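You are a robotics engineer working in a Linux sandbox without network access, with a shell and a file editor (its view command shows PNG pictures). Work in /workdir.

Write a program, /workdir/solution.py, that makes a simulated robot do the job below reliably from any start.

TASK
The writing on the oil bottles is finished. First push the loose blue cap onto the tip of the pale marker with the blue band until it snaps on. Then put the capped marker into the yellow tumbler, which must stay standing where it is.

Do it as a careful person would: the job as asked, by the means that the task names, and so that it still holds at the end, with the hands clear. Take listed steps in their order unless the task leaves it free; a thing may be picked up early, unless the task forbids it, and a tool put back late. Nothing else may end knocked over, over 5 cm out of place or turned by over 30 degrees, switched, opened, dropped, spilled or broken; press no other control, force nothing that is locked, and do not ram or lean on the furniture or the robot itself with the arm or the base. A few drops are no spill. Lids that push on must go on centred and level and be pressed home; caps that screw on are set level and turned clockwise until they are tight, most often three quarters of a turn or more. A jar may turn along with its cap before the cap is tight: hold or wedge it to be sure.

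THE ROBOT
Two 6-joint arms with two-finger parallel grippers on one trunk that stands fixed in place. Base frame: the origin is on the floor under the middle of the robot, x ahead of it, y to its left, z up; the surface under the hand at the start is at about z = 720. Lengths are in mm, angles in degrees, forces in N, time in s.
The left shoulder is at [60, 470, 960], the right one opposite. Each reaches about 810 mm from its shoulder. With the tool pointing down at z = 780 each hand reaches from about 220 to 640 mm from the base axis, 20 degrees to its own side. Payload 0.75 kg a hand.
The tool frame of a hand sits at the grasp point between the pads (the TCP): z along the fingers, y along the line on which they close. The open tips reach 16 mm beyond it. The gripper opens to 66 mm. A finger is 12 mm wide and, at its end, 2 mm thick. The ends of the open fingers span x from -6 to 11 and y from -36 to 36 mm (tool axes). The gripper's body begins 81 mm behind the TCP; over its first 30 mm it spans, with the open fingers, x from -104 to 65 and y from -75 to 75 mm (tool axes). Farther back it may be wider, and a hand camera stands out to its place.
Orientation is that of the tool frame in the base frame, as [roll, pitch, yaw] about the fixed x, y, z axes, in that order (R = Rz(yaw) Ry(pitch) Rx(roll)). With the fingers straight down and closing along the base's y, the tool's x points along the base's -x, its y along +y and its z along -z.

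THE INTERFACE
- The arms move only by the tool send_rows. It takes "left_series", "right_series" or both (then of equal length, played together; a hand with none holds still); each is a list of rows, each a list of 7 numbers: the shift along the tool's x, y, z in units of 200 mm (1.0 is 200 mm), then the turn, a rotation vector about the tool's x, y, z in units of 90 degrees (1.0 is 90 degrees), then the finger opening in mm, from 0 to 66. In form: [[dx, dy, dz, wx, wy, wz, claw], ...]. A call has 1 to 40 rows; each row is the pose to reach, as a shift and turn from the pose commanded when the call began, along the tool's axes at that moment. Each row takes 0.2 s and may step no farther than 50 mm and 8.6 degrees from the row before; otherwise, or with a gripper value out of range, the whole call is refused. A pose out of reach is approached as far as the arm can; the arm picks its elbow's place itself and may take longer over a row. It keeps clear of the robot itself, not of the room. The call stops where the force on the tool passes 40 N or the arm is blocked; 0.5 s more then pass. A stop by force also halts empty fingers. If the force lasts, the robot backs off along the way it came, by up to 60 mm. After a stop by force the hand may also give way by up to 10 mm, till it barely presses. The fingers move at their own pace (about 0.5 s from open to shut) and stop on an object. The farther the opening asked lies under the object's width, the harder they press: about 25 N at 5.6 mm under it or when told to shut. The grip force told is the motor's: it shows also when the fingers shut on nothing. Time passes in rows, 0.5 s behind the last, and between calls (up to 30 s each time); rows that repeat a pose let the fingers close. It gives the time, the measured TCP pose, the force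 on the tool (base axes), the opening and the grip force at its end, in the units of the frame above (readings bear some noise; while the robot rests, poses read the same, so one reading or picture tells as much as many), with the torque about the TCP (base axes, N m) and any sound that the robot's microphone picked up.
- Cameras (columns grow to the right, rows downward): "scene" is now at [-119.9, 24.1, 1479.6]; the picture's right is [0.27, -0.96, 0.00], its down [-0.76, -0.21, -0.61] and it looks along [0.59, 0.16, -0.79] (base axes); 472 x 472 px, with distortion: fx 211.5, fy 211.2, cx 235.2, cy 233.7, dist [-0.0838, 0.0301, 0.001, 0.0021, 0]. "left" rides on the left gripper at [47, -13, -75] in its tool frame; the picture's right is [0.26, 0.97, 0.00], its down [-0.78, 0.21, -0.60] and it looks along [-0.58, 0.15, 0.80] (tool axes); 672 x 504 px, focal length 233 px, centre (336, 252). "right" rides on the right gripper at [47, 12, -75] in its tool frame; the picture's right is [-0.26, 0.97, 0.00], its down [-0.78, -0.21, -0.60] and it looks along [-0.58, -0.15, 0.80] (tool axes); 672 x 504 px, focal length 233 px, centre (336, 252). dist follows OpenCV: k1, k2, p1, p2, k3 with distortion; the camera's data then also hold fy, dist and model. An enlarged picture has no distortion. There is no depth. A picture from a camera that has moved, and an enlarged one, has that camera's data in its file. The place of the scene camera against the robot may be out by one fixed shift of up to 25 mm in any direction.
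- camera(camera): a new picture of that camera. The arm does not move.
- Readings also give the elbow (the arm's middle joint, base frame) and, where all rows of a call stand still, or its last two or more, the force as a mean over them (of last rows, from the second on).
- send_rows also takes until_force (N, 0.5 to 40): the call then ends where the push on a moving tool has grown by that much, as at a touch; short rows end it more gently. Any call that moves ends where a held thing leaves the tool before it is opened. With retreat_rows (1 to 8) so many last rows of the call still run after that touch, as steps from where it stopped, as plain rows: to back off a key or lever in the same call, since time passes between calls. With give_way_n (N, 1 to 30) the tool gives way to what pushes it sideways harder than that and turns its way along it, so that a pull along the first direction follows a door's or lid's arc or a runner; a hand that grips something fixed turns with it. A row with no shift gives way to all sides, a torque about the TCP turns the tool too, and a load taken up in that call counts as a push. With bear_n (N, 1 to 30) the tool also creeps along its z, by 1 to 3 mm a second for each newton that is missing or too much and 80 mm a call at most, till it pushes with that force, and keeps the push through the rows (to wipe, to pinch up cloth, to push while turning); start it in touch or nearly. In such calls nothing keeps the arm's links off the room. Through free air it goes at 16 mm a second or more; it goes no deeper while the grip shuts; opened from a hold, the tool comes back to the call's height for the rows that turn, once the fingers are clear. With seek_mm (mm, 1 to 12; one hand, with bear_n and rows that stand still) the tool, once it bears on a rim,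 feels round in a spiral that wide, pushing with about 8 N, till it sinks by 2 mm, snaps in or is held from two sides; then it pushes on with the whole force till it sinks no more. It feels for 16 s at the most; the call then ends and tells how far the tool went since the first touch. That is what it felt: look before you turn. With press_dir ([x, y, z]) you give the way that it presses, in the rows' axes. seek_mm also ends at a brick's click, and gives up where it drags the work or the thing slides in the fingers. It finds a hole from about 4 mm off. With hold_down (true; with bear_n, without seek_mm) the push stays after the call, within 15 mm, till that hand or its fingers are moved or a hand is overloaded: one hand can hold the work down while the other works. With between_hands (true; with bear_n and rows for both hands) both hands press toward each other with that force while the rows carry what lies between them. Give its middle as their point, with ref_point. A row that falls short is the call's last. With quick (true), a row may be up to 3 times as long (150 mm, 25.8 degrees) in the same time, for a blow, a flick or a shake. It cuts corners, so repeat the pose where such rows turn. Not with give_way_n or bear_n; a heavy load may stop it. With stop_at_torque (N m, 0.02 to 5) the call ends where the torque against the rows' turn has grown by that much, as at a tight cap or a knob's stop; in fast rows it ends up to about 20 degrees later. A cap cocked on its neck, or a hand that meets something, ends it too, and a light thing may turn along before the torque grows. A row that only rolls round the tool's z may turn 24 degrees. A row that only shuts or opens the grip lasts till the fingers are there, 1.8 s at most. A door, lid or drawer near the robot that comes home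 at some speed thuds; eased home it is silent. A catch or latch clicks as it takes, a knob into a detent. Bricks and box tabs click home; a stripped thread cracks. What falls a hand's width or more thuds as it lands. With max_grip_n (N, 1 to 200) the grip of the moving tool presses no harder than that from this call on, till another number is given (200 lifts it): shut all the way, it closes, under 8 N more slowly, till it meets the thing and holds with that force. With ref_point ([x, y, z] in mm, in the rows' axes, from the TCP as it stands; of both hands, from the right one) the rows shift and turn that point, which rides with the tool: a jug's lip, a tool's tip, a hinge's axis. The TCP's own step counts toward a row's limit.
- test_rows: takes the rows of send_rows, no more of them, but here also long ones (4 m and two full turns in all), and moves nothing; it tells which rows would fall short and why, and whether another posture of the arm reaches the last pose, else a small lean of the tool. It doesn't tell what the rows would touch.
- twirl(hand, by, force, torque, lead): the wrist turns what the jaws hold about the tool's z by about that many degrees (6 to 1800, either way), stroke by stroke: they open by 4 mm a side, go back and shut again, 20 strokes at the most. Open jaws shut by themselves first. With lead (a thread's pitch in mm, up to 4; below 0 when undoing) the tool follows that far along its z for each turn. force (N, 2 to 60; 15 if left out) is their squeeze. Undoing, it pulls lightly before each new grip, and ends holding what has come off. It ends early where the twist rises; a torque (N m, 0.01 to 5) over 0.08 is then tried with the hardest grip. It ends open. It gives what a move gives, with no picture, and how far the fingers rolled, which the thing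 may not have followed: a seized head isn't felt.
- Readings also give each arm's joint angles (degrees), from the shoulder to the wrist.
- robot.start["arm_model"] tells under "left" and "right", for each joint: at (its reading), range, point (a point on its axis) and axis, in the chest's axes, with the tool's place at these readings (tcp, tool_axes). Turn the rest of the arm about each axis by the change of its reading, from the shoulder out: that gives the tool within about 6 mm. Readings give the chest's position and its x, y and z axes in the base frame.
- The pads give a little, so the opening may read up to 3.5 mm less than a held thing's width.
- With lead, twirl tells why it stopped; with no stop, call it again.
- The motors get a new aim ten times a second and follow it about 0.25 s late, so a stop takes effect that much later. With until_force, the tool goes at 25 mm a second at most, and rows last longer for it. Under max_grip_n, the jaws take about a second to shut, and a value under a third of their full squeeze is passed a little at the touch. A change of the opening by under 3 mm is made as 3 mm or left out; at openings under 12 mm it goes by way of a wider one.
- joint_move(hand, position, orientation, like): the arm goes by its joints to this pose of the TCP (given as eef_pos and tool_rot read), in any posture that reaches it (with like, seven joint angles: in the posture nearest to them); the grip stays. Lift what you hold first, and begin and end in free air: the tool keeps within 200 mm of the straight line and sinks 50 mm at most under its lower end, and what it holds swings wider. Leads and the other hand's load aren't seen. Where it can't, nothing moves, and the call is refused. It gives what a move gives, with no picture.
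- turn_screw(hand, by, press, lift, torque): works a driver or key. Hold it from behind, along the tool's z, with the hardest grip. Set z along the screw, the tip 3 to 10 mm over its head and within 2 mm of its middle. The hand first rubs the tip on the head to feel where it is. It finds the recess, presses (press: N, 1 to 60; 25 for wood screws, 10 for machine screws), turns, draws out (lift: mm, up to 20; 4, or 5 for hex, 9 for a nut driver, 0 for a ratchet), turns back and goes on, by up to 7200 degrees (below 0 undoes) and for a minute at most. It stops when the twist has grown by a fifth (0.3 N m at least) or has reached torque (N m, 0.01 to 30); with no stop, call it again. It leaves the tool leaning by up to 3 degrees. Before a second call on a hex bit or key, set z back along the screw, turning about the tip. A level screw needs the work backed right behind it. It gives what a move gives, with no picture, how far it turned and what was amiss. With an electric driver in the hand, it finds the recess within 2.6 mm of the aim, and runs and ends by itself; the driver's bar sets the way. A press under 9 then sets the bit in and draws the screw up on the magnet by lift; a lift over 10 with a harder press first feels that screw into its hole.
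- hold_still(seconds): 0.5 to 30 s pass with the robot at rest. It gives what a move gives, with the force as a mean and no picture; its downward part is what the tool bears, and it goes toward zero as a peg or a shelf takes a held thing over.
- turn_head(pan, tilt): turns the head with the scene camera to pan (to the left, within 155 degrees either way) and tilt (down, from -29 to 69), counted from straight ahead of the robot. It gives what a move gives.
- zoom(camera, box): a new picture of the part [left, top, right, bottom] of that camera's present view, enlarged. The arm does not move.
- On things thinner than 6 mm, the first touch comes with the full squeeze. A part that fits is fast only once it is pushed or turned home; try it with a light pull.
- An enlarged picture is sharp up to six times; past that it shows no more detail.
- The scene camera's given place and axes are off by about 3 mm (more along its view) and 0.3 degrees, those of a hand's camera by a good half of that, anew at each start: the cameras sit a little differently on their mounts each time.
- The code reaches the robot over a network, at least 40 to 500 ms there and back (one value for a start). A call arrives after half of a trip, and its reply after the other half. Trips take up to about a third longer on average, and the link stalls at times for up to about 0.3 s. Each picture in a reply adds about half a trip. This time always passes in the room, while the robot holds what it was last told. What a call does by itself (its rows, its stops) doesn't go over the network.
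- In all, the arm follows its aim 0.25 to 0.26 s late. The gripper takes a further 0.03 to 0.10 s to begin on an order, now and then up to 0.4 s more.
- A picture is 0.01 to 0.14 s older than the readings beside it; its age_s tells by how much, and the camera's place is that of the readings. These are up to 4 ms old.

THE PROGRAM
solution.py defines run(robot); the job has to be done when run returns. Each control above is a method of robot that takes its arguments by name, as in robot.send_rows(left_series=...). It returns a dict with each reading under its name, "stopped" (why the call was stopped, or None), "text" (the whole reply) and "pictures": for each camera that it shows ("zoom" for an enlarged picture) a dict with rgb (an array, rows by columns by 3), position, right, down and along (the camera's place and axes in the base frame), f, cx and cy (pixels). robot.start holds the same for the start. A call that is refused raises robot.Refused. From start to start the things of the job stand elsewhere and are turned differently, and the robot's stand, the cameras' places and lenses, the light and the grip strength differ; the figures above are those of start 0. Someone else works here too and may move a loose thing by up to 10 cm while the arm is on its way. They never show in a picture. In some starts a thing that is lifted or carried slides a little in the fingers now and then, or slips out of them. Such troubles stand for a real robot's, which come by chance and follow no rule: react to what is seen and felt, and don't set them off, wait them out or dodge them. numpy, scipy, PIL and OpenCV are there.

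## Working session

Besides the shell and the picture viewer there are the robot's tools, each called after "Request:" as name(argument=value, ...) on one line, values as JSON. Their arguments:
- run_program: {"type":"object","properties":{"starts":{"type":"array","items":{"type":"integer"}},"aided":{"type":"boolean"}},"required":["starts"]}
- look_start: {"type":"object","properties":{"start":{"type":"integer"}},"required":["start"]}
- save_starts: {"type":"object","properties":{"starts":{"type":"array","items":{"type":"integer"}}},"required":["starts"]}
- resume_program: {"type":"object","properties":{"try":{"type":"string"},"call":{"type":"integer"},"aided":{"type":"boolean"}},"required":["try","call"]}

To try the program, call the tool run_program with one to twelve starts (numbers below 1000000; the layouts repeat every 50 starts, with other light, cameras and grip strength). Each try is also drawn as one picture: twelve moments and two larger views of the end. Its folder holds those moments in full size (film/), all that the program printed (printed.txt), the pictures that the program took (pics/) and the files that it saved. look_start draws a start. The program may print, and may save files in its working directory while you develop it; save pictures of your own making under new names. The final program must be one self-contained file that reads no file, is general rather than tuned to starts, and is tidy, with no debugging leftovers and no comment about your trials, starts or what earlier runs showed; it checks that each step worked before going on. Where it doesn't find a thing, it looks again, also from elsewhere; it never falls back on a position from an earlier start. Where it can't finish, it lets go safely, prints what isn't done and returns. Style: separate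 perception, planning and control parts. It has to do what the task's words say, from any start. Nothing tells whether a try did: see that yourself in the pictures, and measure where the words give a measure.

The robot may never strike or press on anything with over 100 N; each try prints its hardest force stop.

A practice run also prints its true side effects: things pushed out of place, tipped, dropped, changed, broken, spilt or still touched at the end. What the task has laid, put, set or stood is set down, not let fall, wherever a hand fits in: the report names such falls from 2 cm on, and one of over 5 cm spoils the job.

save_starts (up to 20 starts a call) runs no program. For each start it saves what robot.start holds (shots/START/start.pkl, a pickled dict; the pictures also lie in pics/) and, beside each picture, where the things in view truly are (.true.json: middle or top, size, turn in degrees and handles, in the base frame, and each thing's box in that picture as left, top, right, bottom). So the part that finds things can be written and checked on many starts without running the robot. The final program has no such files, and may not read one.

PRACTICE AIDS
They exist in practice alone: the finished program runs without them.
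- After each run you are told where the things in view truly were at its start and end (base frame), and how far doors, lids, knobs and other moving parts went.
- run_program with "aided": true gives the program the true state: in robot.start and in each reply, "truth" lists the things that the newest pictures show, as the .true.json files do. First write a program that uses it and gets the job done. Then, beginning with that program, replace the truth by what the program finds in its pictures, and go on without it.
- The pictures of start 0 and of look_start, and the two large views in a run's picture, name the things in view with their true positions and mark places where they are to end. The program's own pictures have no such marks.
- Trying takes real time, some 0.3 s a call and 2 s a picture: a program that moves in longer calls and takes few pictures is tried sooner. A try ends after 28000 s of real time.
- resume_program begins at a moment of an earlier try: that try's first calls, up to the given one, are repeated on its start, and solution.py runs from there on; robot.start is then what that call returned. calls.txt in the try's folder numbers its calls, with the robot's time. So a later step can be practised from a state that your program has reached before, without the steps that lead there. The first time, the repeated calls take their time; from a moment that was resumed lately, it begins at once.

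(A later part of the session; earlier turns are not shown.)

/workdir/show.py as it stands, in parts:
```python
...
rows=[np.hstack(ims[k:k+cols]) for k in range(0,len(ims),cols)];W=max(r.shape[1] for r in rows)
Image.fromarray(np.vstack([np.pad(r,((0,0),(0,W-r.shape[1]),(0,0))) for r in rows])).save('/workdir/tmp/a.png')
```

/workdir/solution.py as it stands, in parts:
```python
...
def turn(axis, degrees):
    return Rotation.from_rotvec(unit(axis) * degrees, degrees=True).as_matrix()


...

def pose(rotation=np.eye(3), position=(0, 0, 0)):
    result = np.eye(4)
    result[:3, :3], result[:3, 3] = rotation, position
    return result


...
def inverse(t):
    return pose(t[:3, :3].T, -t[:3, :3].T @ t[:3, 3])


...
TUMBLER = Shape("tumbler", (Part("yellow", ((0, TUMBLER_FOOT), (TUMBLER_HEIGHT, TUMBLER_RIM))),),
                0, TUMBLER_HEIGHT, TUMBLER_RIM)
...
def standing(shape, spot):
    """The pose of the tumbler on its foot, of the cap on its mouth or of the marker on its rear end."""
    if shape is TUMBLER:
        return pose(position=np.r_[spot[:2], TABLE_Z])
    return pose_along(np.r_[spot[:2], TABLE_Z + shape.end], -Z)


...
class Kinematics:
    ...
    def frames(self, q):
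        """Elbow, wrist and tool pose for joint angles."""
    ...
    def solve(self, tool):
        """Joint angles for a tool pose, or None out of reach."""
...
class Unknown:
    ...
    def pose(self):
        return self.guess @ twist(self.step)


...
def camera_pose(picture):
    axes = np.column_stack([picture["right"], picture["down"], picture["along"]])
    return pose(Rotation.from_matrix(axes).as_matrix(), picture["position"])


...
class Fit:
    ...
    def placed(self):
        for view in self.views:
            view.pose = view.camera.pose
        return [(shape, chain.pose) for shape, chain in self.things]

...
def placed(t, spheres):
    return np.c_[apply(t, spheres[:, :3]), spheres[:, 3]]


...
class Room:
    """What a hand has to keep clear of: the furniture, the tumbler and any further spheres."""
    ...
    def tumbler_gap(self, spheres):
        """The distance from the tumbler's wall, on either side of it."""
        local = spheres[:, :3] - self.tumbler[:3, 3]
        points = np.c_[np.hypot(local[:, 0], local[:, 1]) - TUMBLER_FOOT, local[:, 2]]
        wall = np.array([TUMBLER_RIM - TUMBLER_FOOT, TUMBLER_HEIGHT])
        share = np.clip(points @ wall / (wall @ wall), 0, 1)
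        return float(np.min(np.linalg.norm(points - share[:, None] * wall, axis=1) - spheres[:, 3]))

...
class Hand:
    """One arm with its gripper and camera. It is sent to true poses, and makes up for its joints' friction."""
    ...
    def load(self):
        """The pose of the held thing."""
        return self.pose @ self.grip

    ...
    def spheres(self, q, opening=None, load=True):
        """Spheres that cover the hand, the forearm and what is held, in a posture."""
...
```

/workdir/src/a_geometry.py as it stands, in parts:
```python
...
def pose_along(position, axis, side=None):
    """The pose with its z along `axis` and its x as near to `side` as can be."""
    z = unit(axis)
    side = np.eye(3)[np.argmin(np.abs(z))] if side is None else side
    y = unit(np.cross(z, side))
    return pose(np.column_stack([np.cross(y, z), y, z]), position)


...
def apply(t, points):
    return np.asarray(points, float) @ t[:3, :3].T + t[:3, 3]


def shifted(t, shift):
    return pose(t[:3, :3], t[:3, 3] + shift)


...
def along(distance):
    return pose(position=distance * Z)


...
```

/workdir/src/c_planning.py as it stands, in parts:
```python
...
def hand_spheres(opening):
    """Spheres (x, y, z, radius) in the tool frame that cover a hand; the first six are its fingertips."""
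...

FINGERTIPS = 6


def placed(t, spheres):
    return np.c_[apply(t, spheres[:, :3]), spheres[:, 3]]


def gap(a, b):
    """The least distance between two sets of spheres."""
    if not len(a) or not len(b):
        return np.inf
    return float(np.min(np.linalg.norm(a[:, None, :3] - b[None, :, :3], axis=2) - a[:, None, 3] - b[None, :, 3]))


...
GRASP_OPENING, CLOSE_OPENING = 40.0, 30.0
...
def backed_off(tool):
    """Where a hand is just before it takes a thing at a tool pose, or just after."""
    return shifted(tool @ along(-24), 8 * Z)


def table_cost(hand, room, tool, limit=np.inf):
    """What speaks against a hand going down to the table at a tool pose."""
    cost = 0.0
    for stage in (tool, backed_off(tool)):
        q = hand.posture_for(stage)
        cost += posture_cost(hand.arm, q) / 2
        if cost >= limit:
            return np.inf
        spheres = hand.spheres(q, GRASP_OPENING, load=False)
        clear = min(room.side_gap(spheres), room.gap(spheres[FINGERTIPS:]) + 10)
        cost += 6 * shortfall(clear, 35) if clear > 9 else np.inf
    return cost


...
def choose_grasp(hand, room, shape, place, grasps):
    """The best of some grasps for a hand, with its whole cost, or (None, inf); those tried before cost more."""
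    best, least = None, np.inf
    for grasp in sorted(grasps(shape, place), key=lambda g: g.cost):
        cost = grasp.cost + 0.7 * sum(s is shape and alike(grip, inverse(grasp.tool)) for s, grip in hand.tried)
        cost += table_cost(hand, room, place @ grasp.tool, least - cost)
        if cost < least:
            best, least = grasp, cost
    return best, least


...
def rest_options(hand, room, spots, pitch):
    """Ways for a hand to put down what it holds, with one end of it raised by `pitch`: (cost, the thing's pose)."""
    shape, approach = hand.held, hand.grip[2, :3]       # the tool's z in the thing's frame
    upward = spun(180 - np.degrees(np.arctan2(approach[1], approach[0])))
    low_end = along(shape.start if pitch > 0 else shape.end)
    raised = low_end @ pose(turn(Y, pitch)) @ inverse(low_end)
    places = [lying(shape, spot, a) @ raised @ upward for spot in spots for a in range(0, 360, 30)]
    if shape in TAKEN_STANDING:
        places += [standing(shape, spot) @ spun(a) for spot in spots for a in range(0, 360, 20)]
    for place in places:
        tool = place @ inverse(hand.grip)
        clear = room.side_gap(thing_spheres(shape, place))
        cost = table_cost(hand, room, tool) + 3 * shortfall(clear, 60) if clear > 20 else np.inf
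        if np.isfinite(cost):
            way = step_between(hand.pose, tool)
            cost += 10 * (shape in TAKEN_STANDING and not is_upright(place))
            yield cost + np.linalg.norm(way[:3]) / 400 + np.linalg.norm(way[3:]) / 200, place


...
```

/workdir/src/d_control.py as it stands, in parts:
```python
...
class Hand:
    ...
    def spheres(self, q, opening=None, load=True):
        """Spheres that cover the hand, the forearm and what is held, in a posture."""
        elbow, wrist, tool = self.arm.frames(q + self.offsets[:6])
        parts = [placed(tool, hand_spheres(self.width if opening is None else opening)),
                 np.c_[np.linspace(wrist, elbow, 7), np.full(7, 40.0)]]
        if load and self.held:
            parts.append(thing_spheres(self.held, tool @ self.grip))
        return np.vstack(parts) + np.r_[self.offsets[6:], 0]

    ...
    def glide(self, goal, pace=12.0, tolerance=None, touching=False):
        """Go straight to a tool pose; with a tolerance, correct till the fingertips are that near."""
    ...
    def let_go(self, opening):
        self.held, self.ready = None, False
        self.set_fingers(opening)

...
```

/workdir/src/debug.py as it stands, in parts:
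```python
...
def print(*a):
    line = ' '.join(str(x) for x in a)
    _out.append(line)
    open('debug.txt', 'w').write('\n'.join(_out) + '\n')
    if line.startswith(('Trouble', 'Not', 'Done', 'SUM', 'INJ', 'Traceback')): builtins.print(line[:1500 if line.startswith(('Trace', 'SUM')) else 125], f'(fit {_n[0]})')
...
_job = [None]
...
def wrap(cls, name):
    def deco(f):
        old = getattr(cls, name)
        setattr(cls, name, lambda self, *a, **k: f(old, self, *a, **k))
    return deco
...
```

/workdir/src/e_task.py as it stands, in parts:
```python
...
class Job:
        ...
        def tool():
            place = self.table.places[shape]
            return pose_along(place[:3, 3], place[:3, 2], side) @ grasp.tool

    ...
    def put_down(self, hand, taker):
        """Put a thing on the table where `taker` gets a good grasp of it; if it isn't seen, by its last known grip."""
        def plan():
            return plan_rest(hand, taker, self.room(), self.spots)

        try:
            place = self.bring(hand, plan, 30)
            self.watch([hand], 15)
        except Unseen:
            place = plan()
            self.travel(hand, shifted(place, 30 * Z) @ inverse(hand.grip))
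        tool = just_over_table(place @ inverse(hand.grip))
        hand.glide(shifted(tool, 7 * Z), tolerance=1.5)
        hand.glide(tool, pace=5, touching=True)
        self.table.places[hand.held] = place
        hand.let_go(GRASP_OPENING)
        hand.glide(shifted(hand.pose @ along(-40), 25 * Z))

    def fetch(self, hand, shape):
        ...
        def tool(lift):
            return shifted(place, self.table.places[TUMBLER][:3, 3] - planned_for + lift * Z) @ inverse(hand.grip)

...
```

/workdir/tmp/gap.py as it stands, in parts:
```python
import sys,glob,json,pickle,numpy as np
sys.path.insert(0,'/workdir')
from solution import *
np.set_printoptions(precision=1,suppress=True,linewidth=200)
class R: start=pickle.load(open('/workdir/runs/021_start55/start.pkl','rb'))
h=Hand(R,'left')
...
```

```bash
cd /workdir && cat > tmp/overlay.py <<'EOF'
import sys,json,pickle,numpy as np,cv2
sys.path.insert(0,'/workdir')
from solution import *
from PIL import Image
class R: start=pickle.load(open('/workdir/runs/021_start55/start.pkl','rb'))
h=Hand(R,'left')
qs=[[-50,25,92,-126,70,154],[-50,25,92,-89,70,154],[-50,25,92,-45,70,90],[-50,20,85,0,60,0],[-50,20,85,45,70,0],[-50,25,92,90,70,0],[-50,25,92,135,70,0],[-50,25,92,136,25,0]]
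import glob
fs=sorted(glob.glob('/workdir/runs/026_start113/pics/*_zoom.json'))[-8:]
extra=eval(sys.argv[1])
W=500
sheet=Image.new('RGB',(4*W,2*W))
for k,(q,f) in enumerate(zip(qs,fs)):
    p=json.load(open(f));im=np.array(Image.open(f.replace('.json','.png')).convert('RGB'))
    im=(255*(im/255)**0.6).astype(np.uint8)
    q=np.array(q,float)
    e,w,t=h.arm.frames(q)
    Rf=turn(Z,q[0])@turn(Y,q[1]+q[2])@turn(Z,q[3])
    def proj(P):
        d=P-np.array(p['position']);z=d@p['along']
        return (int(p['cx']+p['f']*(d@p['right'])/z),int(p['cy']+p['f']*(d@p['down'])/z)),p['f']/z
    for s in np.c_[np.linspace(w,e,7),np.full(7,40.)]:
        c,sc=proj(s[:3]);cv2.circle(im,c,int(sc*s[3]),(0,200,0),1)
    for s in extra:
        c,sc=proj(w+Rf@np.array(s[:3],float));cv2.circle(im,c,int(sc*s[3]),(255,0,0),1)
    for ax,col in ((X,(255,0,0)),(Y,(0,0,255))):
        cv2.line(im,proj(w)[0],proj(w+60*Rf@ax)[0],col,1)
    sheet.paste(Image.fromarray(im).resize((W,W)),((k%4)*W,(k//4)*W))
sheet.save('/workdir/tmp/a.png')
EOF
python tmp/overlay.py "[(35,0,-55,38)]"
```

```text
(no output)
```

View /workdir/tmp/a.png

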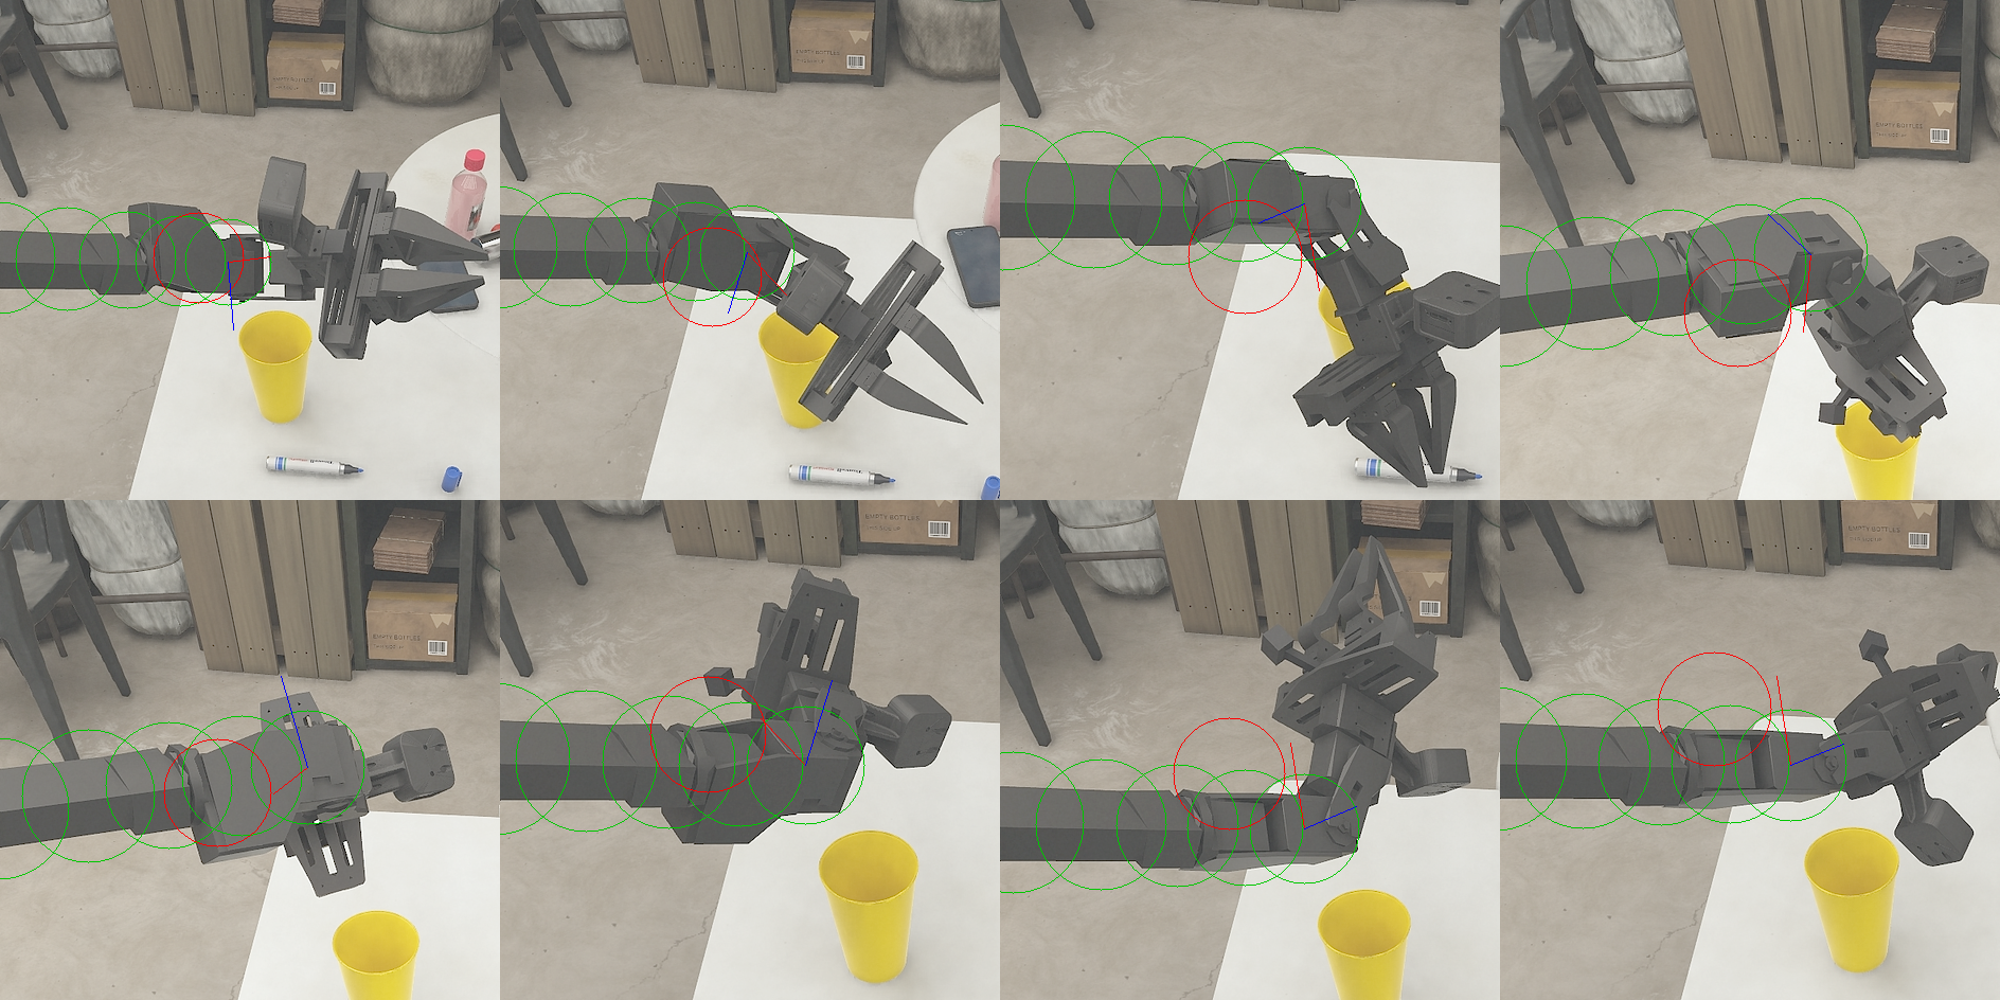

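```bash
cd /workdir && python tmp/overlay.py "[(0,-22,-50,40),(0,-22,-78,42)]"
```

```text
(no output)
```

View /workdir/tmp/a.png

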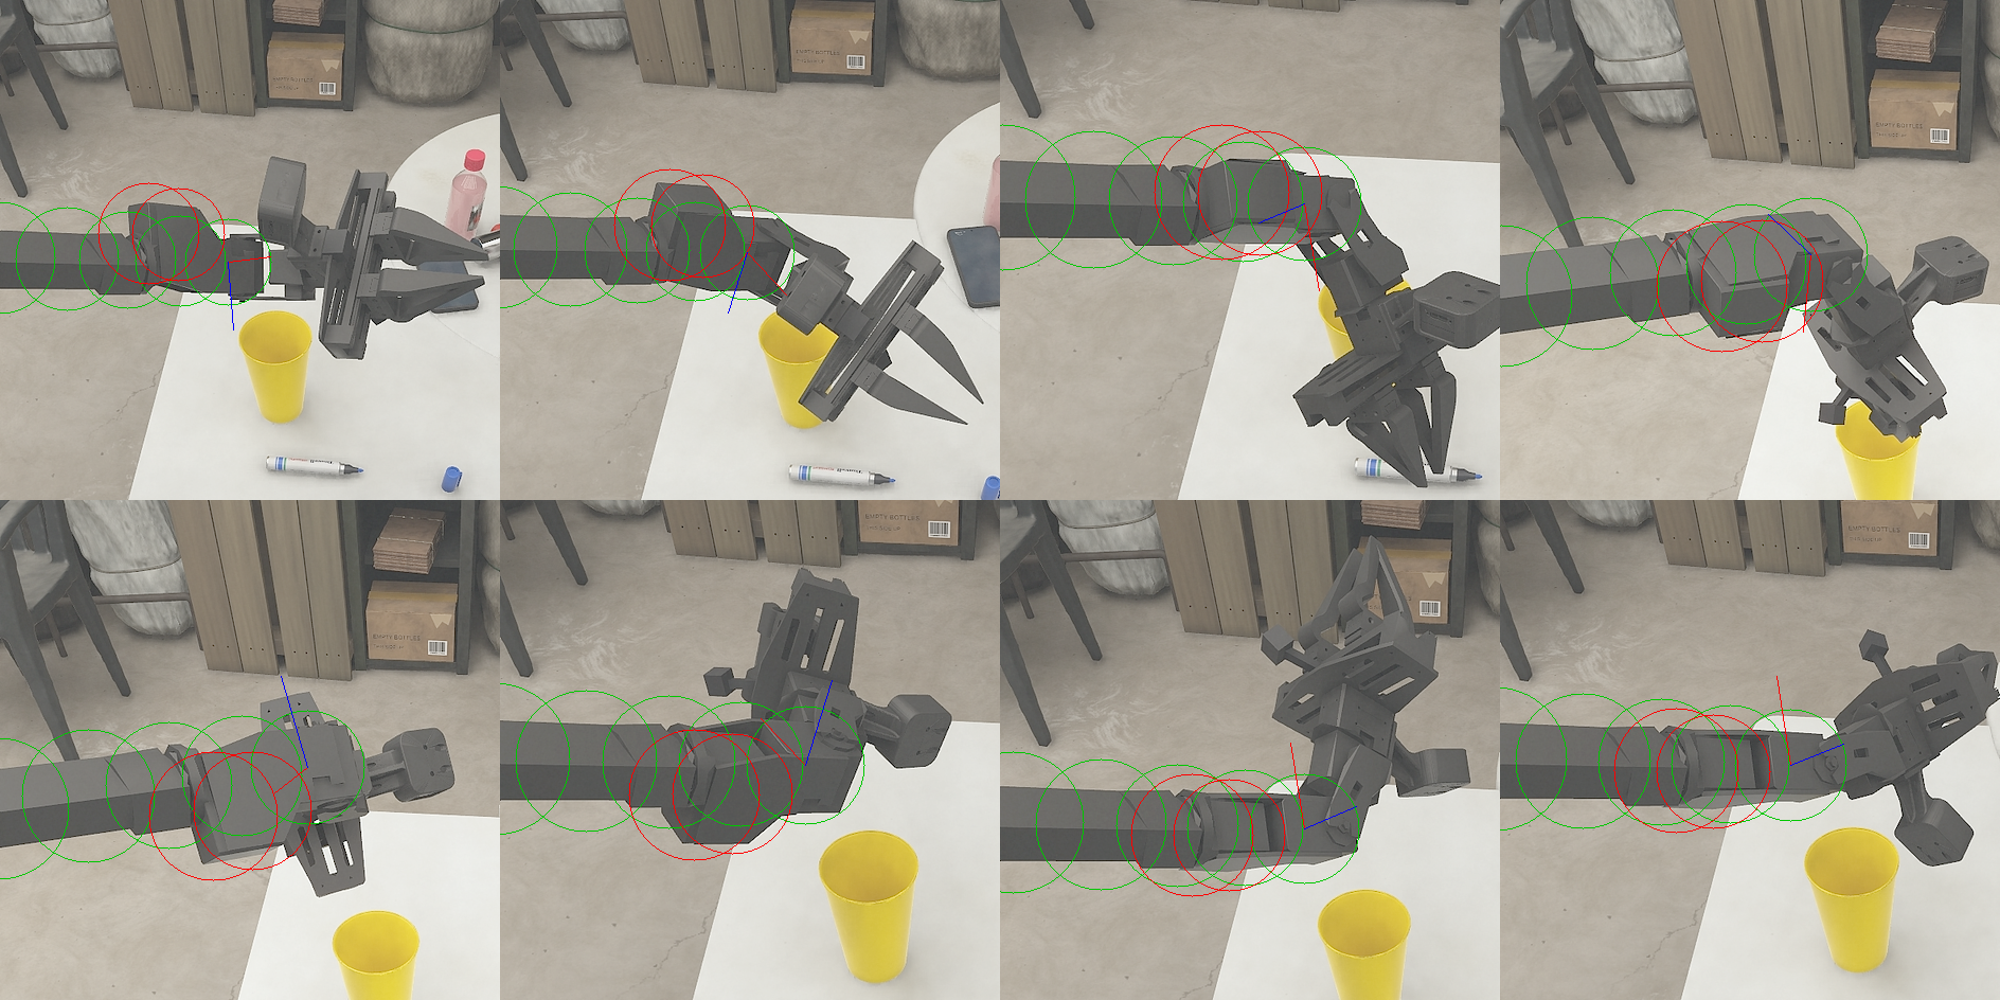

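```bash
cd /workdir && cat > tmp/gap2.py <<'EOF'
import sys,glob,json,pickle,numpy as np
sys.path.insert(0,'/workdir')
from solution import *
np.set_printoptions(precision=1,suppress=True,linewidth=200)
class R: start=pickle.load(open('/workdir/runs/021_start55/start.pkl','rb'))
h=Hand(R,'left')
room=Room(standing(TUMBLER,np.array([432.,119])))
for f in sorted(glob.glob('/workdir/runs/025_start35/pics/*_zoom.json')):
    n=int(f.split('/')[-1][:3])
    if n<140: continue
    p=json.load(open(f))
    if p['position'][2]>1400: continue
    T=camera_pose(p)@inverse(h.start_mount)
    q=h.arm.solve(T)
    if q is None: continue
    s=h.spheres(q,18)
    e,w,t=h.arm.frames(q)
    Rf=turn(Z,q[0])@turn(Y,q[1]+q[2])@turn(Z,q[3])
    hs=placed(pose(Rf,w),np.array([(0,-22,-50,40),(0,-22,-78,42.)]))
    g=[room.tumbler_gap(x[None]) for x in s];k=int(np.argmin(g))
    print(n,'tcp',T[:3,3],'q',q,'gap',round(g[k],1),k,s[k],'housing',round(room.tumbler_gap(hs),1),hs[0])
EOF
python tmp/gap2.py; sed -n 1,400p runs/025_start35/calls.txt | awk '{printf "%s | ", $0} END {print ""}' | cut -c1-6000; cat runs/025_start35/printed.txt; ls runs/025_start35 runs/025_start35/film
```

```text
140 tcp [301.  -23.3 862.5] q [-63.6  47.6  53.2  -1.   81.4  55.4] gap 112.2 21 [336.3   9.2 943.2  17. ] housing 221.6 [ 266.     5.7 1071.8   40. ]
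143 tcp [298.4 -18.4 771.8] q [-64.8  54.5  58.    2.3  71.1  53. ] gap 86.0 21 [330.4  10.2 855.3  17. ] housing 169.5 [257.3  -0.3 989.3  40. ]
150 tcp [297.7 -21.1 779.3] q [-64.8  53.8  57.8   1.8  71.6  53.1] gap 87.5 21 [329.9   8.5 862.4  17. ] housing 174.1 [257.1  -0.6 996.3  40. ]
153 tcp [305.5 -72.5 809.6] q [ -54.7   50.9   98.3 -136.6   55.6  157.4] gap 42.3 26 [305.  124.  845.1  40. ] housing 45.1 [310.8 143.6 895.8  40. ]
155 tcp [305.6 -72.6 809.7] q [ -54.7   50.9   98.3 -136.6   55.6  157.4] gap 42.2 26 [305.1 124.  845.2  40. ] housing 45.1 [310.9 143.5 895.9  40. ]
162 tcp [304.3 -76.7 794.5] q [ -54.9   54.5   96.  -137.8   58.1  159.8] gap 44.6 26 [304.9 120.8 824.4  40. ] housing 37.6 [311.5 139.8 875.2  40. ]
167 tcp [304.8 -76.8 794.7] q [ -54.9   54.5   95.9 -137.8   58.1  159.8] gap 44.2 26 [305.3 120.6 824.5  40. ] housing 37.2 [311.9 139.7 875.3  40. ]
176 tcp [305.3 -76.7 794.7] q [ -54.9   54.5   96.  -138.2   58.1  160. ] gap 44.7 26 [304.9 120.8 824.4  40. ] housing 37.6 [311.5 139.9 875.1  40. ]
196 tcp [306.5 -64.1 820.1] q [ -50.3   56.3   92.6 -126.4   70.2  154.4] gap 11.7 26 [339.6 132.9 820.3  40. ] housing 9.6 [342.8 149.5 872.3  40. ]
198 tcp [307.6 -64.3 820.8] q [ -50.3   56.2   92.6 -126.8   70.2  154.4] gap 11.6 26 [339.6 132.8 820.5  40. ] housing 9.6 [342.8 149.6 872.4  40. ]
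218 tcp [245.2   0.4 994.6] q [-72.5  13.2  89.5  13.1  52.6 -29.1] gap 200.4 1 [255.6   4.5 984.1   5. ] housing 355.3 [ 150.3  111.1 1178.3   40. ]
219 tcp [245.2   0.4 994.6] q [-72.5  13.2  89.5  13.1  52.6 -29.1] gap 200.4 1 [255.6   4.5 984.1   5. ] housing 355.3 [ 150.3  111.1 1178.3   40. ]
221 tcp [295.8 -56.5 880.2] q [-69.4  33.2  80.8  15.6  40.7 -30.4] gap 126.2 19 [307.   20.2 954.9  21. ] housing 250.4 [ 195.3   50.5 1071.2   40. ]
230 tcp [296.1 -55.7 891.4] q [-69.2  31.9  80.9  15.2  41.1 -29.7] gap 132.1 19 [307.5  21.7 965.4  21. ] housing 256.9 [ 195.3   53.4 1080.7   40. ]
234 tcp [ 457.9  132.  1021.2] q [-44.1  20.   72.6  10.7  69.1 -27. ] gap 144.8 1 [ 463.9  141.4 1010.7    5. ] housing 310.3 [ 337.9  170.2 1205.9   40. ]
236 tcp [ 457.8  132.  1021.1] q [-44.1  20.   72.7  10.7  69.1 -27. ] gap 144.7 1 [ 463.8  141.4 1010.6    5. ] housing 310.2 [ 337.8  170.2 1205.8   40. ]
240 tcp [459.1 130.3 924.1] q [-43.8  23.8  85.6  11.3  52.1 -28.4] gap 47.9 1 [465.2 139.4 913.5   5. ] housing 228.6 [ 341.1  170.7 1123.1   40. ]
245 tcp [441.3 133.6 927.7] q [-45.1  21.   89.4  12.1  51.6 -29.5] gap 53.9 1 [447.5 142.8 917.2   5. ] housing 236.9 [ 324.1  174.3 1127.4   40. ]
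1 1.0 s joint_move | 2 1.8 s joint_move | 3 1.9 s zoom | 4 2.0 s zoom | 5 2.2 s zoom | 6 3.2 s zoom | 7 3.6 s zoom | 8 3.7 s zoom | 9 3.9 s zoom | 10 4.2 s zoom | 11 7.5 s send_rows | 12 11.4 s send_rows | 13 11.5 s zoom | 14 11.7 s zoom | 15 11.9 s zoom | 16 14.4 s send_rows | 17 14.5 s zoom | 18 16.6 s send_rows | 19 18.0 s send_rows | 20 19.6 s send_rows | 21 21.0 s send_rows | 22 23.0 s send_rows | 23 23.1 s zoom | 24 25.4 s send_rows | 25 29.4 s send_rows | 26 29.4 s zoom | 27 29.6 s zoom | 28 29.9 s zoom | 29 30.0 s zoom | 30 34.1 s send_rows | 31 34.2 s zoom | 32 36.5 s send_rows | 33 37.9 s send_rows | 34 39.3 s send_rows | 35 40.7 s send_rows | 36 42.3 s send_rows | 37 43.7 s send_rows | 38 45.9 s send_rows | 39 47.0 s hold_still | 40 48.1 s hold_still | 41 49.5 s send_rows | 42 50.3 s joint_move | 43 50.4 s zoom | 44 50.6 s zoom | 45 50.8 s zoom | 46 51.0 s zoom | 47 53.2 s send_rows | 48 55.9 s send_rows | 49 56.0 s zoom | 50 56.2 s zoom | 51 56.4 s zoom | 52 59.2 s send_rows | 53 59.3 s zoom | 54 61.5 s send_rows | 55 62.9 s send_rows | 56 64.5 s send_rows | 57 65.9 s send_rows | 58 67.9 s send_rows | 59 68.0 s zoom | 60 72.3 s send_rows | 61 73.4 s hold_still | 62 74.5 s hold_still | 63 75.9 s send_rows | 64 76.7 s joint_move | 65 76.8 s zoom | 66 77.0 s zoom | 67 77.2 s zoom | 68 77.4 s zoom | 69 79.9 s send_rows | 70 80.0 s zoom | 71 80.2 s zoom | 72 80.4 s zoom | 73 84.4 s send_rows | 74 84.5 s zoom | 75 86.6 s send_rows | 76 88.0 s send_rows | 77 89.4 s send_rows | 78 90.8 s send_rows | 79 92.4 s send_rows | 80 93.8 s send_rows | 81 95.9 s send_rows | 82 96.0 s zoom | 83 98.4 s send_rows | 84 101.3 s send_rows | 85 102.4 s hold_still | 86 103.5 s hold_still | 87 105.0 s send_rows | 88 105.8 s joint_move | 89 105.9 s zoom | 90 106.1 s zoom | 91 106.3 s zoom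 | 92 106.5 s zoom | 93 109.3 s send_rows | 94 109.4 s zoom | 95 109.6 s zoom | 96 109.8 s zoom | 97 112.3 s send_rows | 98 112.4 s zoom | 99 114.8 s send_rows | 100 116.4 s send_rows | 101 117.8 s send_rows | 102 119.2 s send_rows | 103 120.8 s send_rows | 104 122.2 s send_rows | 105 124.2 s send_rows | 106 124.3 s zoom | 107 126.5 s send_rows | 108 126.6 s zoom | 109 126.8 s zoom | 110 127.0 s zoom | 111 128.8 s send_rows | 112 130.2 s send_rows | 113 131.8 s send_rows | 114 133.2 s send_rows | 115 135.6 s send_rows | 116 137.8 s send_rows | 117 137.9 s zoom | 118 138.1 s zoom | 119 138.3 s zoom | 120 140.4 s send_rows | 121 140.5 s zoom | 122 142.7 s send_rows | 123 144.1 s send_rows | 124 145.7 s send_rows | 125 147.1 s send_rows | 126 149.1 s send_rows | 127 149.2 s zoom | 128 159.0 s send_rows | 129 159.1 s zoom | 130 159.4 s zoom | 131 159.6 s zoom | 132 161.4 s send_rows | 133 163.2 s send_rows | 134 168.2 s send_rows | 135 168.3 s zoom | 136 168.5 s zoom | 137 168.7 s zoom | 138 168.9 s zoom | 139 171.1 s send_rows | 140 172.5 s send_rows | 141 172.6 s zoom | 142 172.7 s zoom | 143 172.9 s zoom | 144 175.0 s send_rows | 145 176.4 s send_rows | 146 179.2 s send_rows | 147 180.6 s send_rows | 148 182.6 s send_rows | 149 182.7 s zoom | 150 182.9 s zoom | 151 183.1 s zoom | 152 185.0 s send_rows | 153 186.5 s send_rows | 154 188.2 s send_rows | 155 189.2 s send_rows | 156 190.2 s send_rows | 157 191.2 s send_rows | 158 192.2 s send_rows | 159 193.2 s send_rows | 160 194.2 s send_rows | 161 195.1 s send_rows | 162 196.1 s send_rows | 163 197.3 s send_rows | 164 199.5 s send_rows | 165 203.6 s send_rows | 166 205.6 s send_rows | 167 207.7 s send_rows | 168 207.8 s zoom | 169 208.0 s zoom | 170 208.2 s zoom | 171 210.4 s send_rows | 172 211.8 s send_rows | 173 213.2 s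 send_rows | 174 214.8 s send_rows | 175 216.2 s send_rows | 176 218.3 s send_rows | 177 225.5 s send_rows | 178 225.6 s zoom | 179 226.8 s hold_still | 180 227.9 s hold_still | 181 228.0 s zoom | 182 228.2 s zoom | 183 228.4 s zoom | 184 228.5 s zoom | 185 231.6 s send_rows | 186 231.7 s zoom | 187 231.9 s zoom | 188 232.1 s zoom | 189 232.3 s zoom | 190 234.9 s send_rows | 191 235.0 s zoom | 192 237.2 s send_rows | 193 238.6 s send_rows | 194 240.0 s send_rows | 195 241.4 s send_rows | 196 243.0 s send_rows | 197 244.4 s send_rows | 198 246.4 s send_rows | 199 246.5 s zoom | 200 246.7 s zoom | 201 252.1 s send_rows | 202 252.2 s zoom | 203 252.4 s zoom | 204 252.5 s zoom | 205 254.2 s send_rows | 206 257.8 s send_rows | 207 257.9 s zoom | 208 258.1 s zoom | 209 261.5 s send_rows | 210 262.9 s send_rows | 211 265.9 s send_rows | 212 266.0 s zoom | 213 269.7 s send_rows | 214 269.8 s zoom | 
Trouble: the left hand was stopped: stopped in row 7 (left hand): the held thing left the tool; the commanded pose is now the measured one
Trouble: the left hand was stopped: stopped in row 7 (left hand): the held thing left the tool; the commanded pose is now the measured one
Trouble: the left hand was stopped: stopped in row 5 (left hand): the held thing left the tool; the commanded pose is now the measured one
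Trouble: the tumbler is not where it was
Done: the capped marker stands in the tumbler.
runs/025_start35:
calls.txt
film
film.png
pics
printed.txt
solution.py

runs/025_start35/film:
00_0s.png
01_20s.png
02_39s.png
03_56s.png
04_73s.png
05_92s.png
06_119s.png
07_140s.png
08_168s.png
09_200s.png
10_239s.png
11_270s.png
```

```bash
cd /workdir && cat tmp/track.py; cat src/debug.py; cat build.sh
```

```text
import sys,glob,json,numpy as np
sys.path.insert(0,'/workdir')
from PIL import Image
from solution import *
d=sys.argv[1]
def load(f):
    p=json.load(open(f));p['rgb']=np.array(Image.open(f[:-4]+'png').convert('RGB'));return p
white=white_of(np.array(Image.open(d+'/pics/000_scene.png').convert('RGB')))
place=standing(TUMBLER,np.array([float(sys.argv[2]),float(sys.argv[3])]))
for f in sorted(glob.glob(d+'/pics/*zoom.json')):
    p=load(f)
    if p['position'][2]<1400: print(f[-13:-10],'hand',np.round(p['position']));continue
    v=View(p,white,Chain(camera_pose(p)))
    ch=resting(TUMBLER,place,25,0)
    q=fit([v],[(TUMBLER,ch)],search=35)
    if q.good(0): place=ch.pose
    print(f[-13:-10],'scene',ch.pose[:2,3].round(1) if q.good(0) else '-',q.agree.sum(),q.differ.sum())


# ---- development only
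import pickle, time, builtins, traceback, inspect
from PIL import Image
np.set_printoptions(precision=1, suppress=True, linewidth=200)
_out = []
def print(*a):
    line = ' '.join(str(x) for x in a)
    _out.append(line)
    open('debug.txt', 'w').write('\n'.join(_out) + '\n')
    if line.startswith(('Trouble', 'Not', 'Done', 'SUM', 'INJ', 'Traceback')): builtins.print(line[:1500 if line.startswith(('Trace', 'SUM')) else 125], f'(fit {_n[0]})')
_fit = fit
_n = [0]
def draw(view, things, reach=1.5):
    im = view.rgb.copy()
    for e in outline(view, things):
        match_edge(view, e, reach)
        for p, o, f, h in zip(e.pixels, e.offsets, e.found, e.hidden):
            c = (0,255,0) if f and abs(o) < 0.8+0.3*e.scale else (255,160,0) if f else (255,0,255) if h else (255,0,0)
            cv2.circle(im, tuple(int(v) for v in np.floor(p)), 1, c, -1)
    return im
_worst = {}
def fit(views, things, *a, **k):
    q = _fit(views, things, *a, **k)
    who = inspect.stack()[1].function
    if who != 'resting_fits':
        _n[0] += 1
        now = [(s, c.pose) for s, c in things]
        ims = [draw(v, now) for v in views]
        ims = [np.pad(i, ((0, 504-len(i)), (0, 0), (0, 0))) for i in ims]
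        Image.fromarray(np.hstack(ims)).save(f'fit_{_n[0]:03d}_{who}.jpg', quality=88)
        print(f'  fit {_n[0]} {who}', [s.name for s, _ in things], 'agree', q.agree.astype(int).tolist(), 'differ', q.differ.astype(int).tolist())
        _worst[_n[0], who] = round(q.share(0), 2)
    return q

class Recorder:
    def __init__(self, robot):
        self._r, self.start, self.Refused, self.log, self.n = robot, robot.start, robot.Refused, [], 0
    def __getattr__(self, name):
        if name.startswith('_'): raise AttributeError(name)
        f = getattr(self._r, name)
        def call(**k):
            r = f(**k)
            self.n += 1
            job = _job[0]
            self.log.append(dict(n=self.n, name=name, args=k, reply={a: b for a, b in r.items() if a != 'pictures'},
                                 cmd=job and hasattr(job, 'right') and [h.command.copy() for h in job.hands]))
            extra = [l for l in r.get('text', '').split('\n') if name != 'zoom' and not l.startswith(('clock', 'left', 'right', 'chest', 'head', 'truth', 'stops so', 'stopped in'))]
            if extra or r.get('stopped'): print('   >>', self.n, name, r.get('stopped'), extra)
            return r
        return call
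_job = [None]
_init = Job.__init__
def _job_init(self, robot):
    _job[0] = self
    _init(self, robot)
Job.__init__ = _job_init
_run = run
def run(robot):
    pickle.dump(dict(robot.start), open('start.pkl', 'wb'))
    rec = Recorder(robot)
    try:
        _run(rec)
    except Exception:
        print(traceback.format_exc()[-1400:].join(['Traceback ', '']))
    pickle.dump(rec.log, open('log.pkl', 'wb'))
    forces = [l.split()[1] for l in _out if l.startswith('   F')]
    heard = [l.split('heard:')[1][:-2] for l in _out if 'heard:' in l]
    print('SUM force', forces[-1:], heard, 'worst', sorted((float(v), k) for k, v in _worst.items())[:2], [l[:9] for l in _out if l.startswith('blue')])

def wrap(cls, name):
    def deco(f):
        old = getattr(cls, name)
        setattr(cls, name, lambda self, *a, **k: f(old, self, *a, **k))
    return deco
@wrap(Job, 'sight')
def _(old, self, hand, *a, **k):
    old(self, hand, *a, **k)
    print('  offsets', hand.side, hand.offsets)
@wrap(Job, 'check_grip')
def _(old, self, hand):
    before = hand.grip
    old(self, hand)
    print('  grip', hand.side, step_between(before, hand.grip), hand.grip[:3, 3], hand.grip[:3, 2] * 57.3, hand.width)
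@wrap(Job, 'watch')
def _(old, self, hands, *a, **k):
    old(self, hands, *a, **k)
    if self.left.held and self.right.held and len(hands) == 2:
        rel = inverse(self.left.load) @ self.right.load
        print('  mouth', on_axis(rel, CAP_LENGTH), 'tilt', rel[:2, 2] * 57.3)
    if self.left.held: print('  rear', on_axis(self.left.load, 130), self.left.load[:3, 2] * 57.3)
@wrap(Job, 'survey')
def _(old, self):
    old(self)
    print('survey', {s.name: (on_axis(p, s.middle), p[:3, 2]) for s, p in self.table.places.items()})
@wrap(Job, 'pick')
def _(old, self, hand, shape, grasp):
    p = self.table.places[shape]
    print('pick', hand.side, shape.name, on_axis(p, shape.middle), p[:3, 2], 'tool z', (p @ grasp.tool)[:3, 2])
    old(self, hand, shape, grasp)
@wrap(Job, 'put_down')
def _(old, self, hand, taker):
    shape = hand.held
    old(self, hand, taker)
    p = self.table.places[shape]
    print('put', hand.side, shape.name, on_axis(p, shape.middle), p[:3, 2])
@wrap(Hand, 'press')
def _(old, self, done):
    start, k = self.pose, [3]
    def d():
        k[0] += 3
        print('   F', k[0], step_between(start, self.pose), self.reply[self.side + '_force'])
        return done()
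    old(self, d)
_blue = blue_in_tumbler
def blue_in_tumbler(*a):
    r = _blue(*a); print('blue', r); return r
_rf = resting_fits
def resting_fits(view, shape, pixel):
    r = list(_rf(view, shape, pixel))
    print('  search', shape.name, view.at_height(pixel, TABLE_Z + 12), [(round(float(s), 2), p[:3, 2]) for s, _, p in r])
    return r
# build.sh [debug files...]
cd /workdir; cat src/a_geometry.py src/b_perception.py src/c_planning.py src/d_control.py src/e_task.py "$@" > solution.py; python -m py_compile solution.py
```

```bash
cd /workdir && cat > tmp/overlay2.py <<'EOF'
import sys,json,pickle,numpy as np,cv2,glob
sys.path.insert(0,'/workdir')
from solution import *
from PIL import Image
d='/workdir/runs/021_start55'
class R: start=pickle.load(open(d+'/start.pkl','rb'))
hs=[Hand(R,s) for s in ('left','right')]
p=R.start['pictures']['scene']
print({k:v for k,v in p.items() if k!='rgb'})
im=cv2.resize(p['rgb'],None,fx=4,fy=4,interpolation=cv2.INTER_CUBIC)
im=(255*(im/255)**0.6).astype(np.uint8)
K=np.array([[p['f'],0,p['cx']],[0,p.get('fy',p['f']),p['cy']],[0,0,1]])
def proj(P):
    d=P-np.array(p['position']);c=np.array([d@p['right'],d@p['down'],d@p['along']])
    u=cv2.projectPoints(c[None],np.zeros(3),np.zeros(3),K,np.array(p['dist'],float))[0].ravel()
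    return (int(4*u[0]),int(4*u[1])),4*p['f']/c[2]
for h in hs:
    q=h.q;print(q)
    e,w,t=h.arm.frames(q)
    Rf=turn(Z,q[0])@turn(Y,q[1]+q[2])@turn(Z,q[3])
    for s in np.c_[np.linspace(w,e,7),np.full(7,40.)]:
        c,sc=proj(s[:3]);cv2.circle(im,c,int(sc*s[3]),(0,200,0),1)
    for s in [(0,-22,-50,40),(0,-22,-78,42)]:
        c,sc=proj(w+Rf@np.array(s[:3],float));cv2.circle(im,c,int(sc*s[3]),(255,0,0),1)
Image.fromarray(im[300:1300]).save('/workdir/tmp/a.png')
EOF
python tmp/overlay2.py
```

```text
{'position': array([-106.8,   12. , 1494.5]), 'right': array([ 0.119 , -0.9929,  0.    ]), 'down': array([-0.6797, -0.0815, -0.729 ]), 'along': array([ 0.7238,  0.0867, -0.6845]), 'f': 223.2, 'cx': 235.2, 'cy': 233.7, 'fy': 222.9, 'dist': array([-0.0838,  0.0301,  0.001 ,  0.0021,  0.    ]), 'model': 'radial', 'age_s': 0.074}
[-4.02073799e+01  5.75308856e+00  8.51039607e+01  4.82530381e-02
  8.97065723e+01 -4.01064681e+01]
[61.41268638 23.03185537 60.45054537 -0.1123568  97.14013688 61.39827927]
```

View /workdir/tmp/a.png

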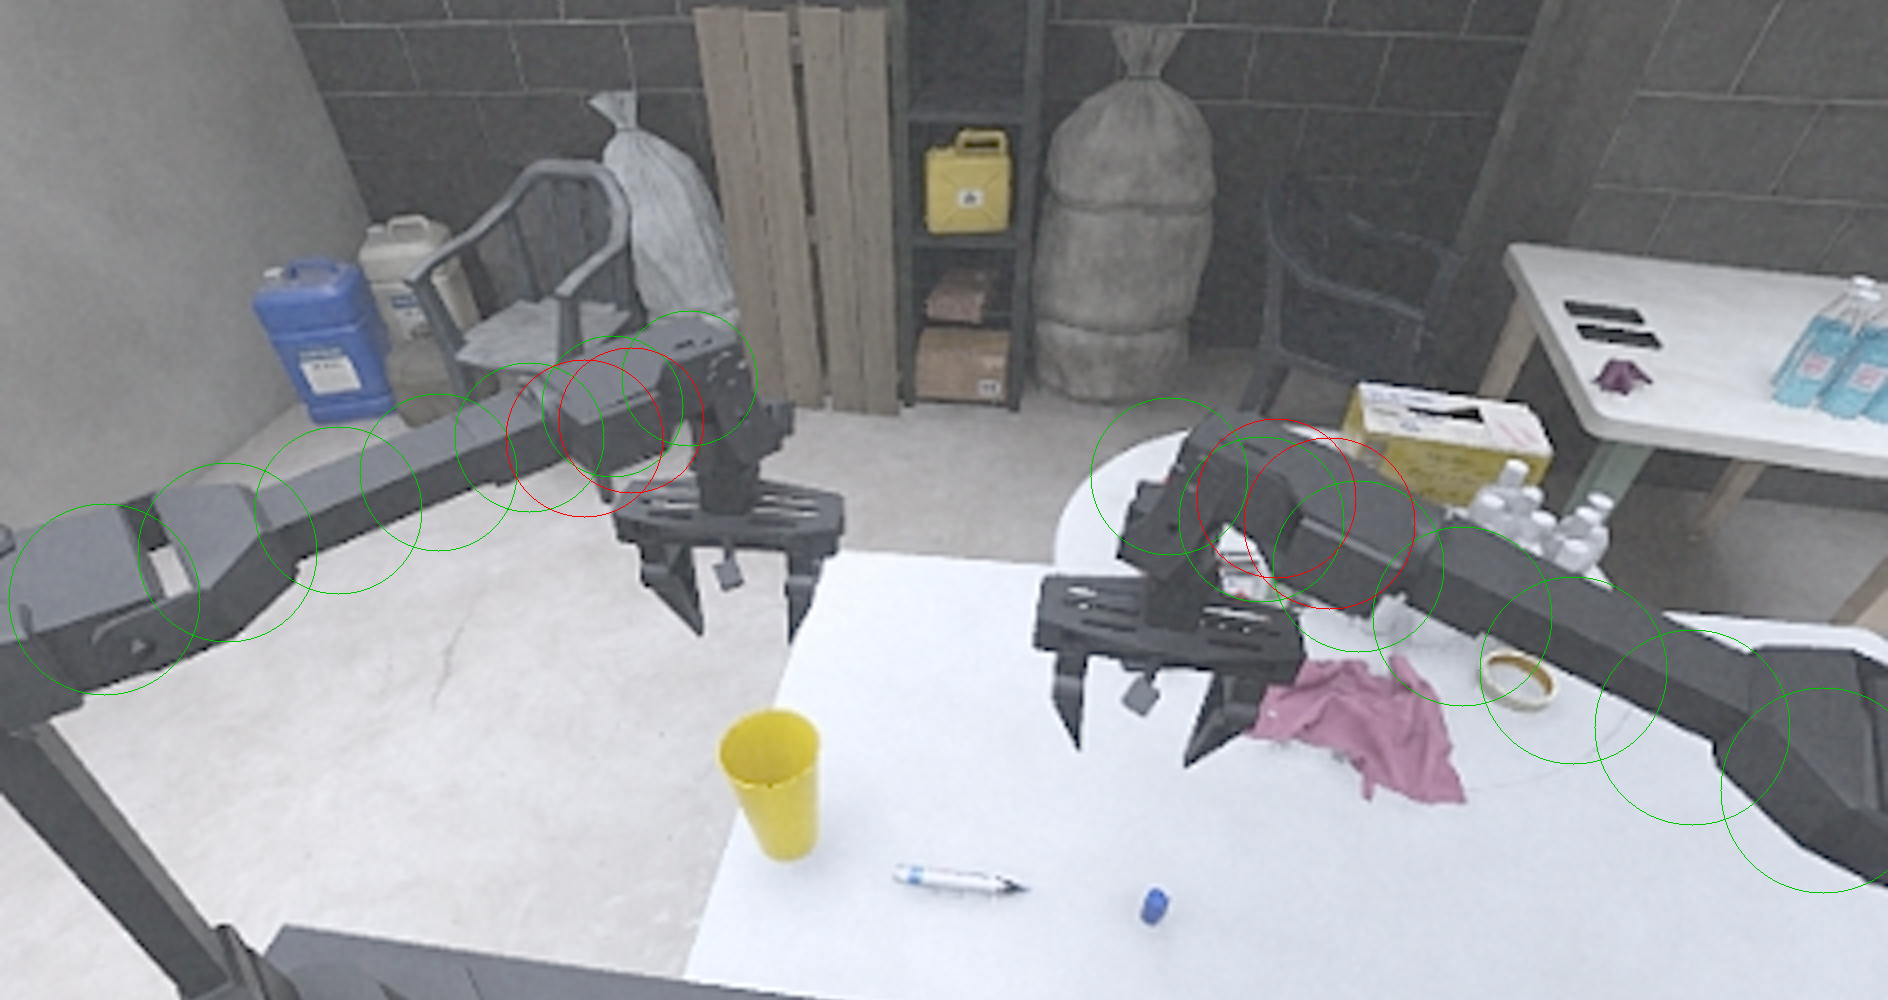

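```bash
cd /workdir && mkdir -p tmp/src_024 && cp src/*.py tmp/src_024/ && python - <<'EOF'
import re
def sub(path, old, new):
    s = open(path).read()
    assert s.count(old) == 1, (path, old, s.count(old))
    open(path, 'w').write(s.replace(old, new))

sub('src/c_planning.py', '''FINGERTIPS = 6


def placed(t, spheres):
    return np.c_[apply(t, spheres[:, :3]), spheres[:, 3]]
''', '''FINGERTIPS = 6


def placed(t, spheres):
    return np.c_[apply(t, spheres[:, :3]), spheres[:, 3]]


def forearm_spheres(elbow, wrist, tool):
    """Spheres that cover a forearm, with the wrist's motor, which stands out square to the hand's bend."""
    motor = np.array([(0, -22, -50, 40), (0, -22, -78, 42)], float)
    return np.vstack([np.c_[np.linspace(wrist, elbow, 7), np.full(7, 40.0)],
                      placed(pose_along(wrist, wrist - elbow, tool[:3, 2]), motor)])
''')
sub('src/d_control.py', '''        parts = [placed(tool, hand_spheres(self.width if opening is None else opening)),
                 np.c_[np.linspace(wrist, elbow, 7), np.full(7, 40.0)]]
''', '''        parts = [placed(tool, hand_spheres(self.width if opening is None else opening)),
                 forearm_spheres(elbow, wrist, tool)]
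''')
sub('src/c_planning.py', '''def table_cost(hand, room, tool, limit=np.inf):
    """What speaks against a hand going down to the table at a tool pose."""
    cost = 0.0
    for stage in (tool, backed_off(tool)):
''', '''def withdrawn(tool):
    """Where a hand goes once it has let go of a thing at a tool pose."""
    return shifted(tool @ along(-40), 25 * Z)


def table_cost(hand, room, tool, away, limit=np.inf):
    """What speaks against a hand going down to the table at a tool pose, and from there to away(tool)."""
    cost = 0.0
    for stage in (tool, away(tool)):
''')
sub('src/c_planning.py', 'table_cost(hand, room, place @ grasp.tool, least - cost)', 'table_cost(hand, room, place @ grasp.tool, backed_off, least - cost)')
sub('src/c_planning.py', 'cost = table_cost(hand, room, tool) + 3', 'cost = table_cost(hand, room, tool, withdrawn) + 3')
sub('src/e_task.py', '''        hand.let_go(GRASP_OPENING)
        hand.glide(shifted(hand.pose @ along(-40), 25 * Z))
''', '''        hand.let_go(GRASP_OPENING)
        hand.glide(withdrawn(hand.pose))
''')
EOF
cat >> src/debug.py <<'EOF'
_near = [(np.inf, None)]
@wrap(Hand, 'play')
def _(old, self, commands):
    job = _job[0]
    before = self.q
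    try:
        old(self, commands)
    finally:
        if job and TUMBLER in job.table.places:
            room = Room(job.table.places[TUMBLER])
            s = self.spheres(self.q, load=False)[FINGERTIPS + 4:]
            g = room.tumbler_gap(s)
            who = [f.function for f in inspect.stack()[2:7] if f.function in vars(Job)][:2]
            if g < _near[0][0] and 'stow' not in who:
                _near[0] = (round(g, 1), self.side, who)
                print('NEAR', _near[0], self.q)
_run2 = run
def run(robot):
    _run2(robot)
    print('SUM near', _near[0])
EOF
bash build.sh src/debug.py; grep -n "def bare_spots" -A28 src/b_perception.py
```

```text
597:    def bare_spots(self):
598-        """Points on and about the line from the marker to the cap where the table is seen to be bare."""
599-        view = self.look(OVER_WORK_AREA, 10)
600-        ends = [on_axis(place, shape.middle)[:2] for shape, place in self.places.items() if shape is not TUMBLER]
601-        line = np.linspace(ends[0], ends[-1], 5)
602-        spots = [spot + [x, 0] for spot in line for x in (-45, 45, 90, 135)]
603-        disc = np.vstack([radius * CIRCLE for radius in (15, 30, 45)])
604-        pixels = view.project(np.c_[spots, np.full(len(spots), TABLE_Z)][:, None] + disc)
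605-        bare = (sample(view.light, pixels) > 0.5) & (sample(view.tint, pixels) < 0.15)
606-        return list(line) + [spot for spot, share in zip(spots, bare.mean(axis=1)) if share > 0.75]
```

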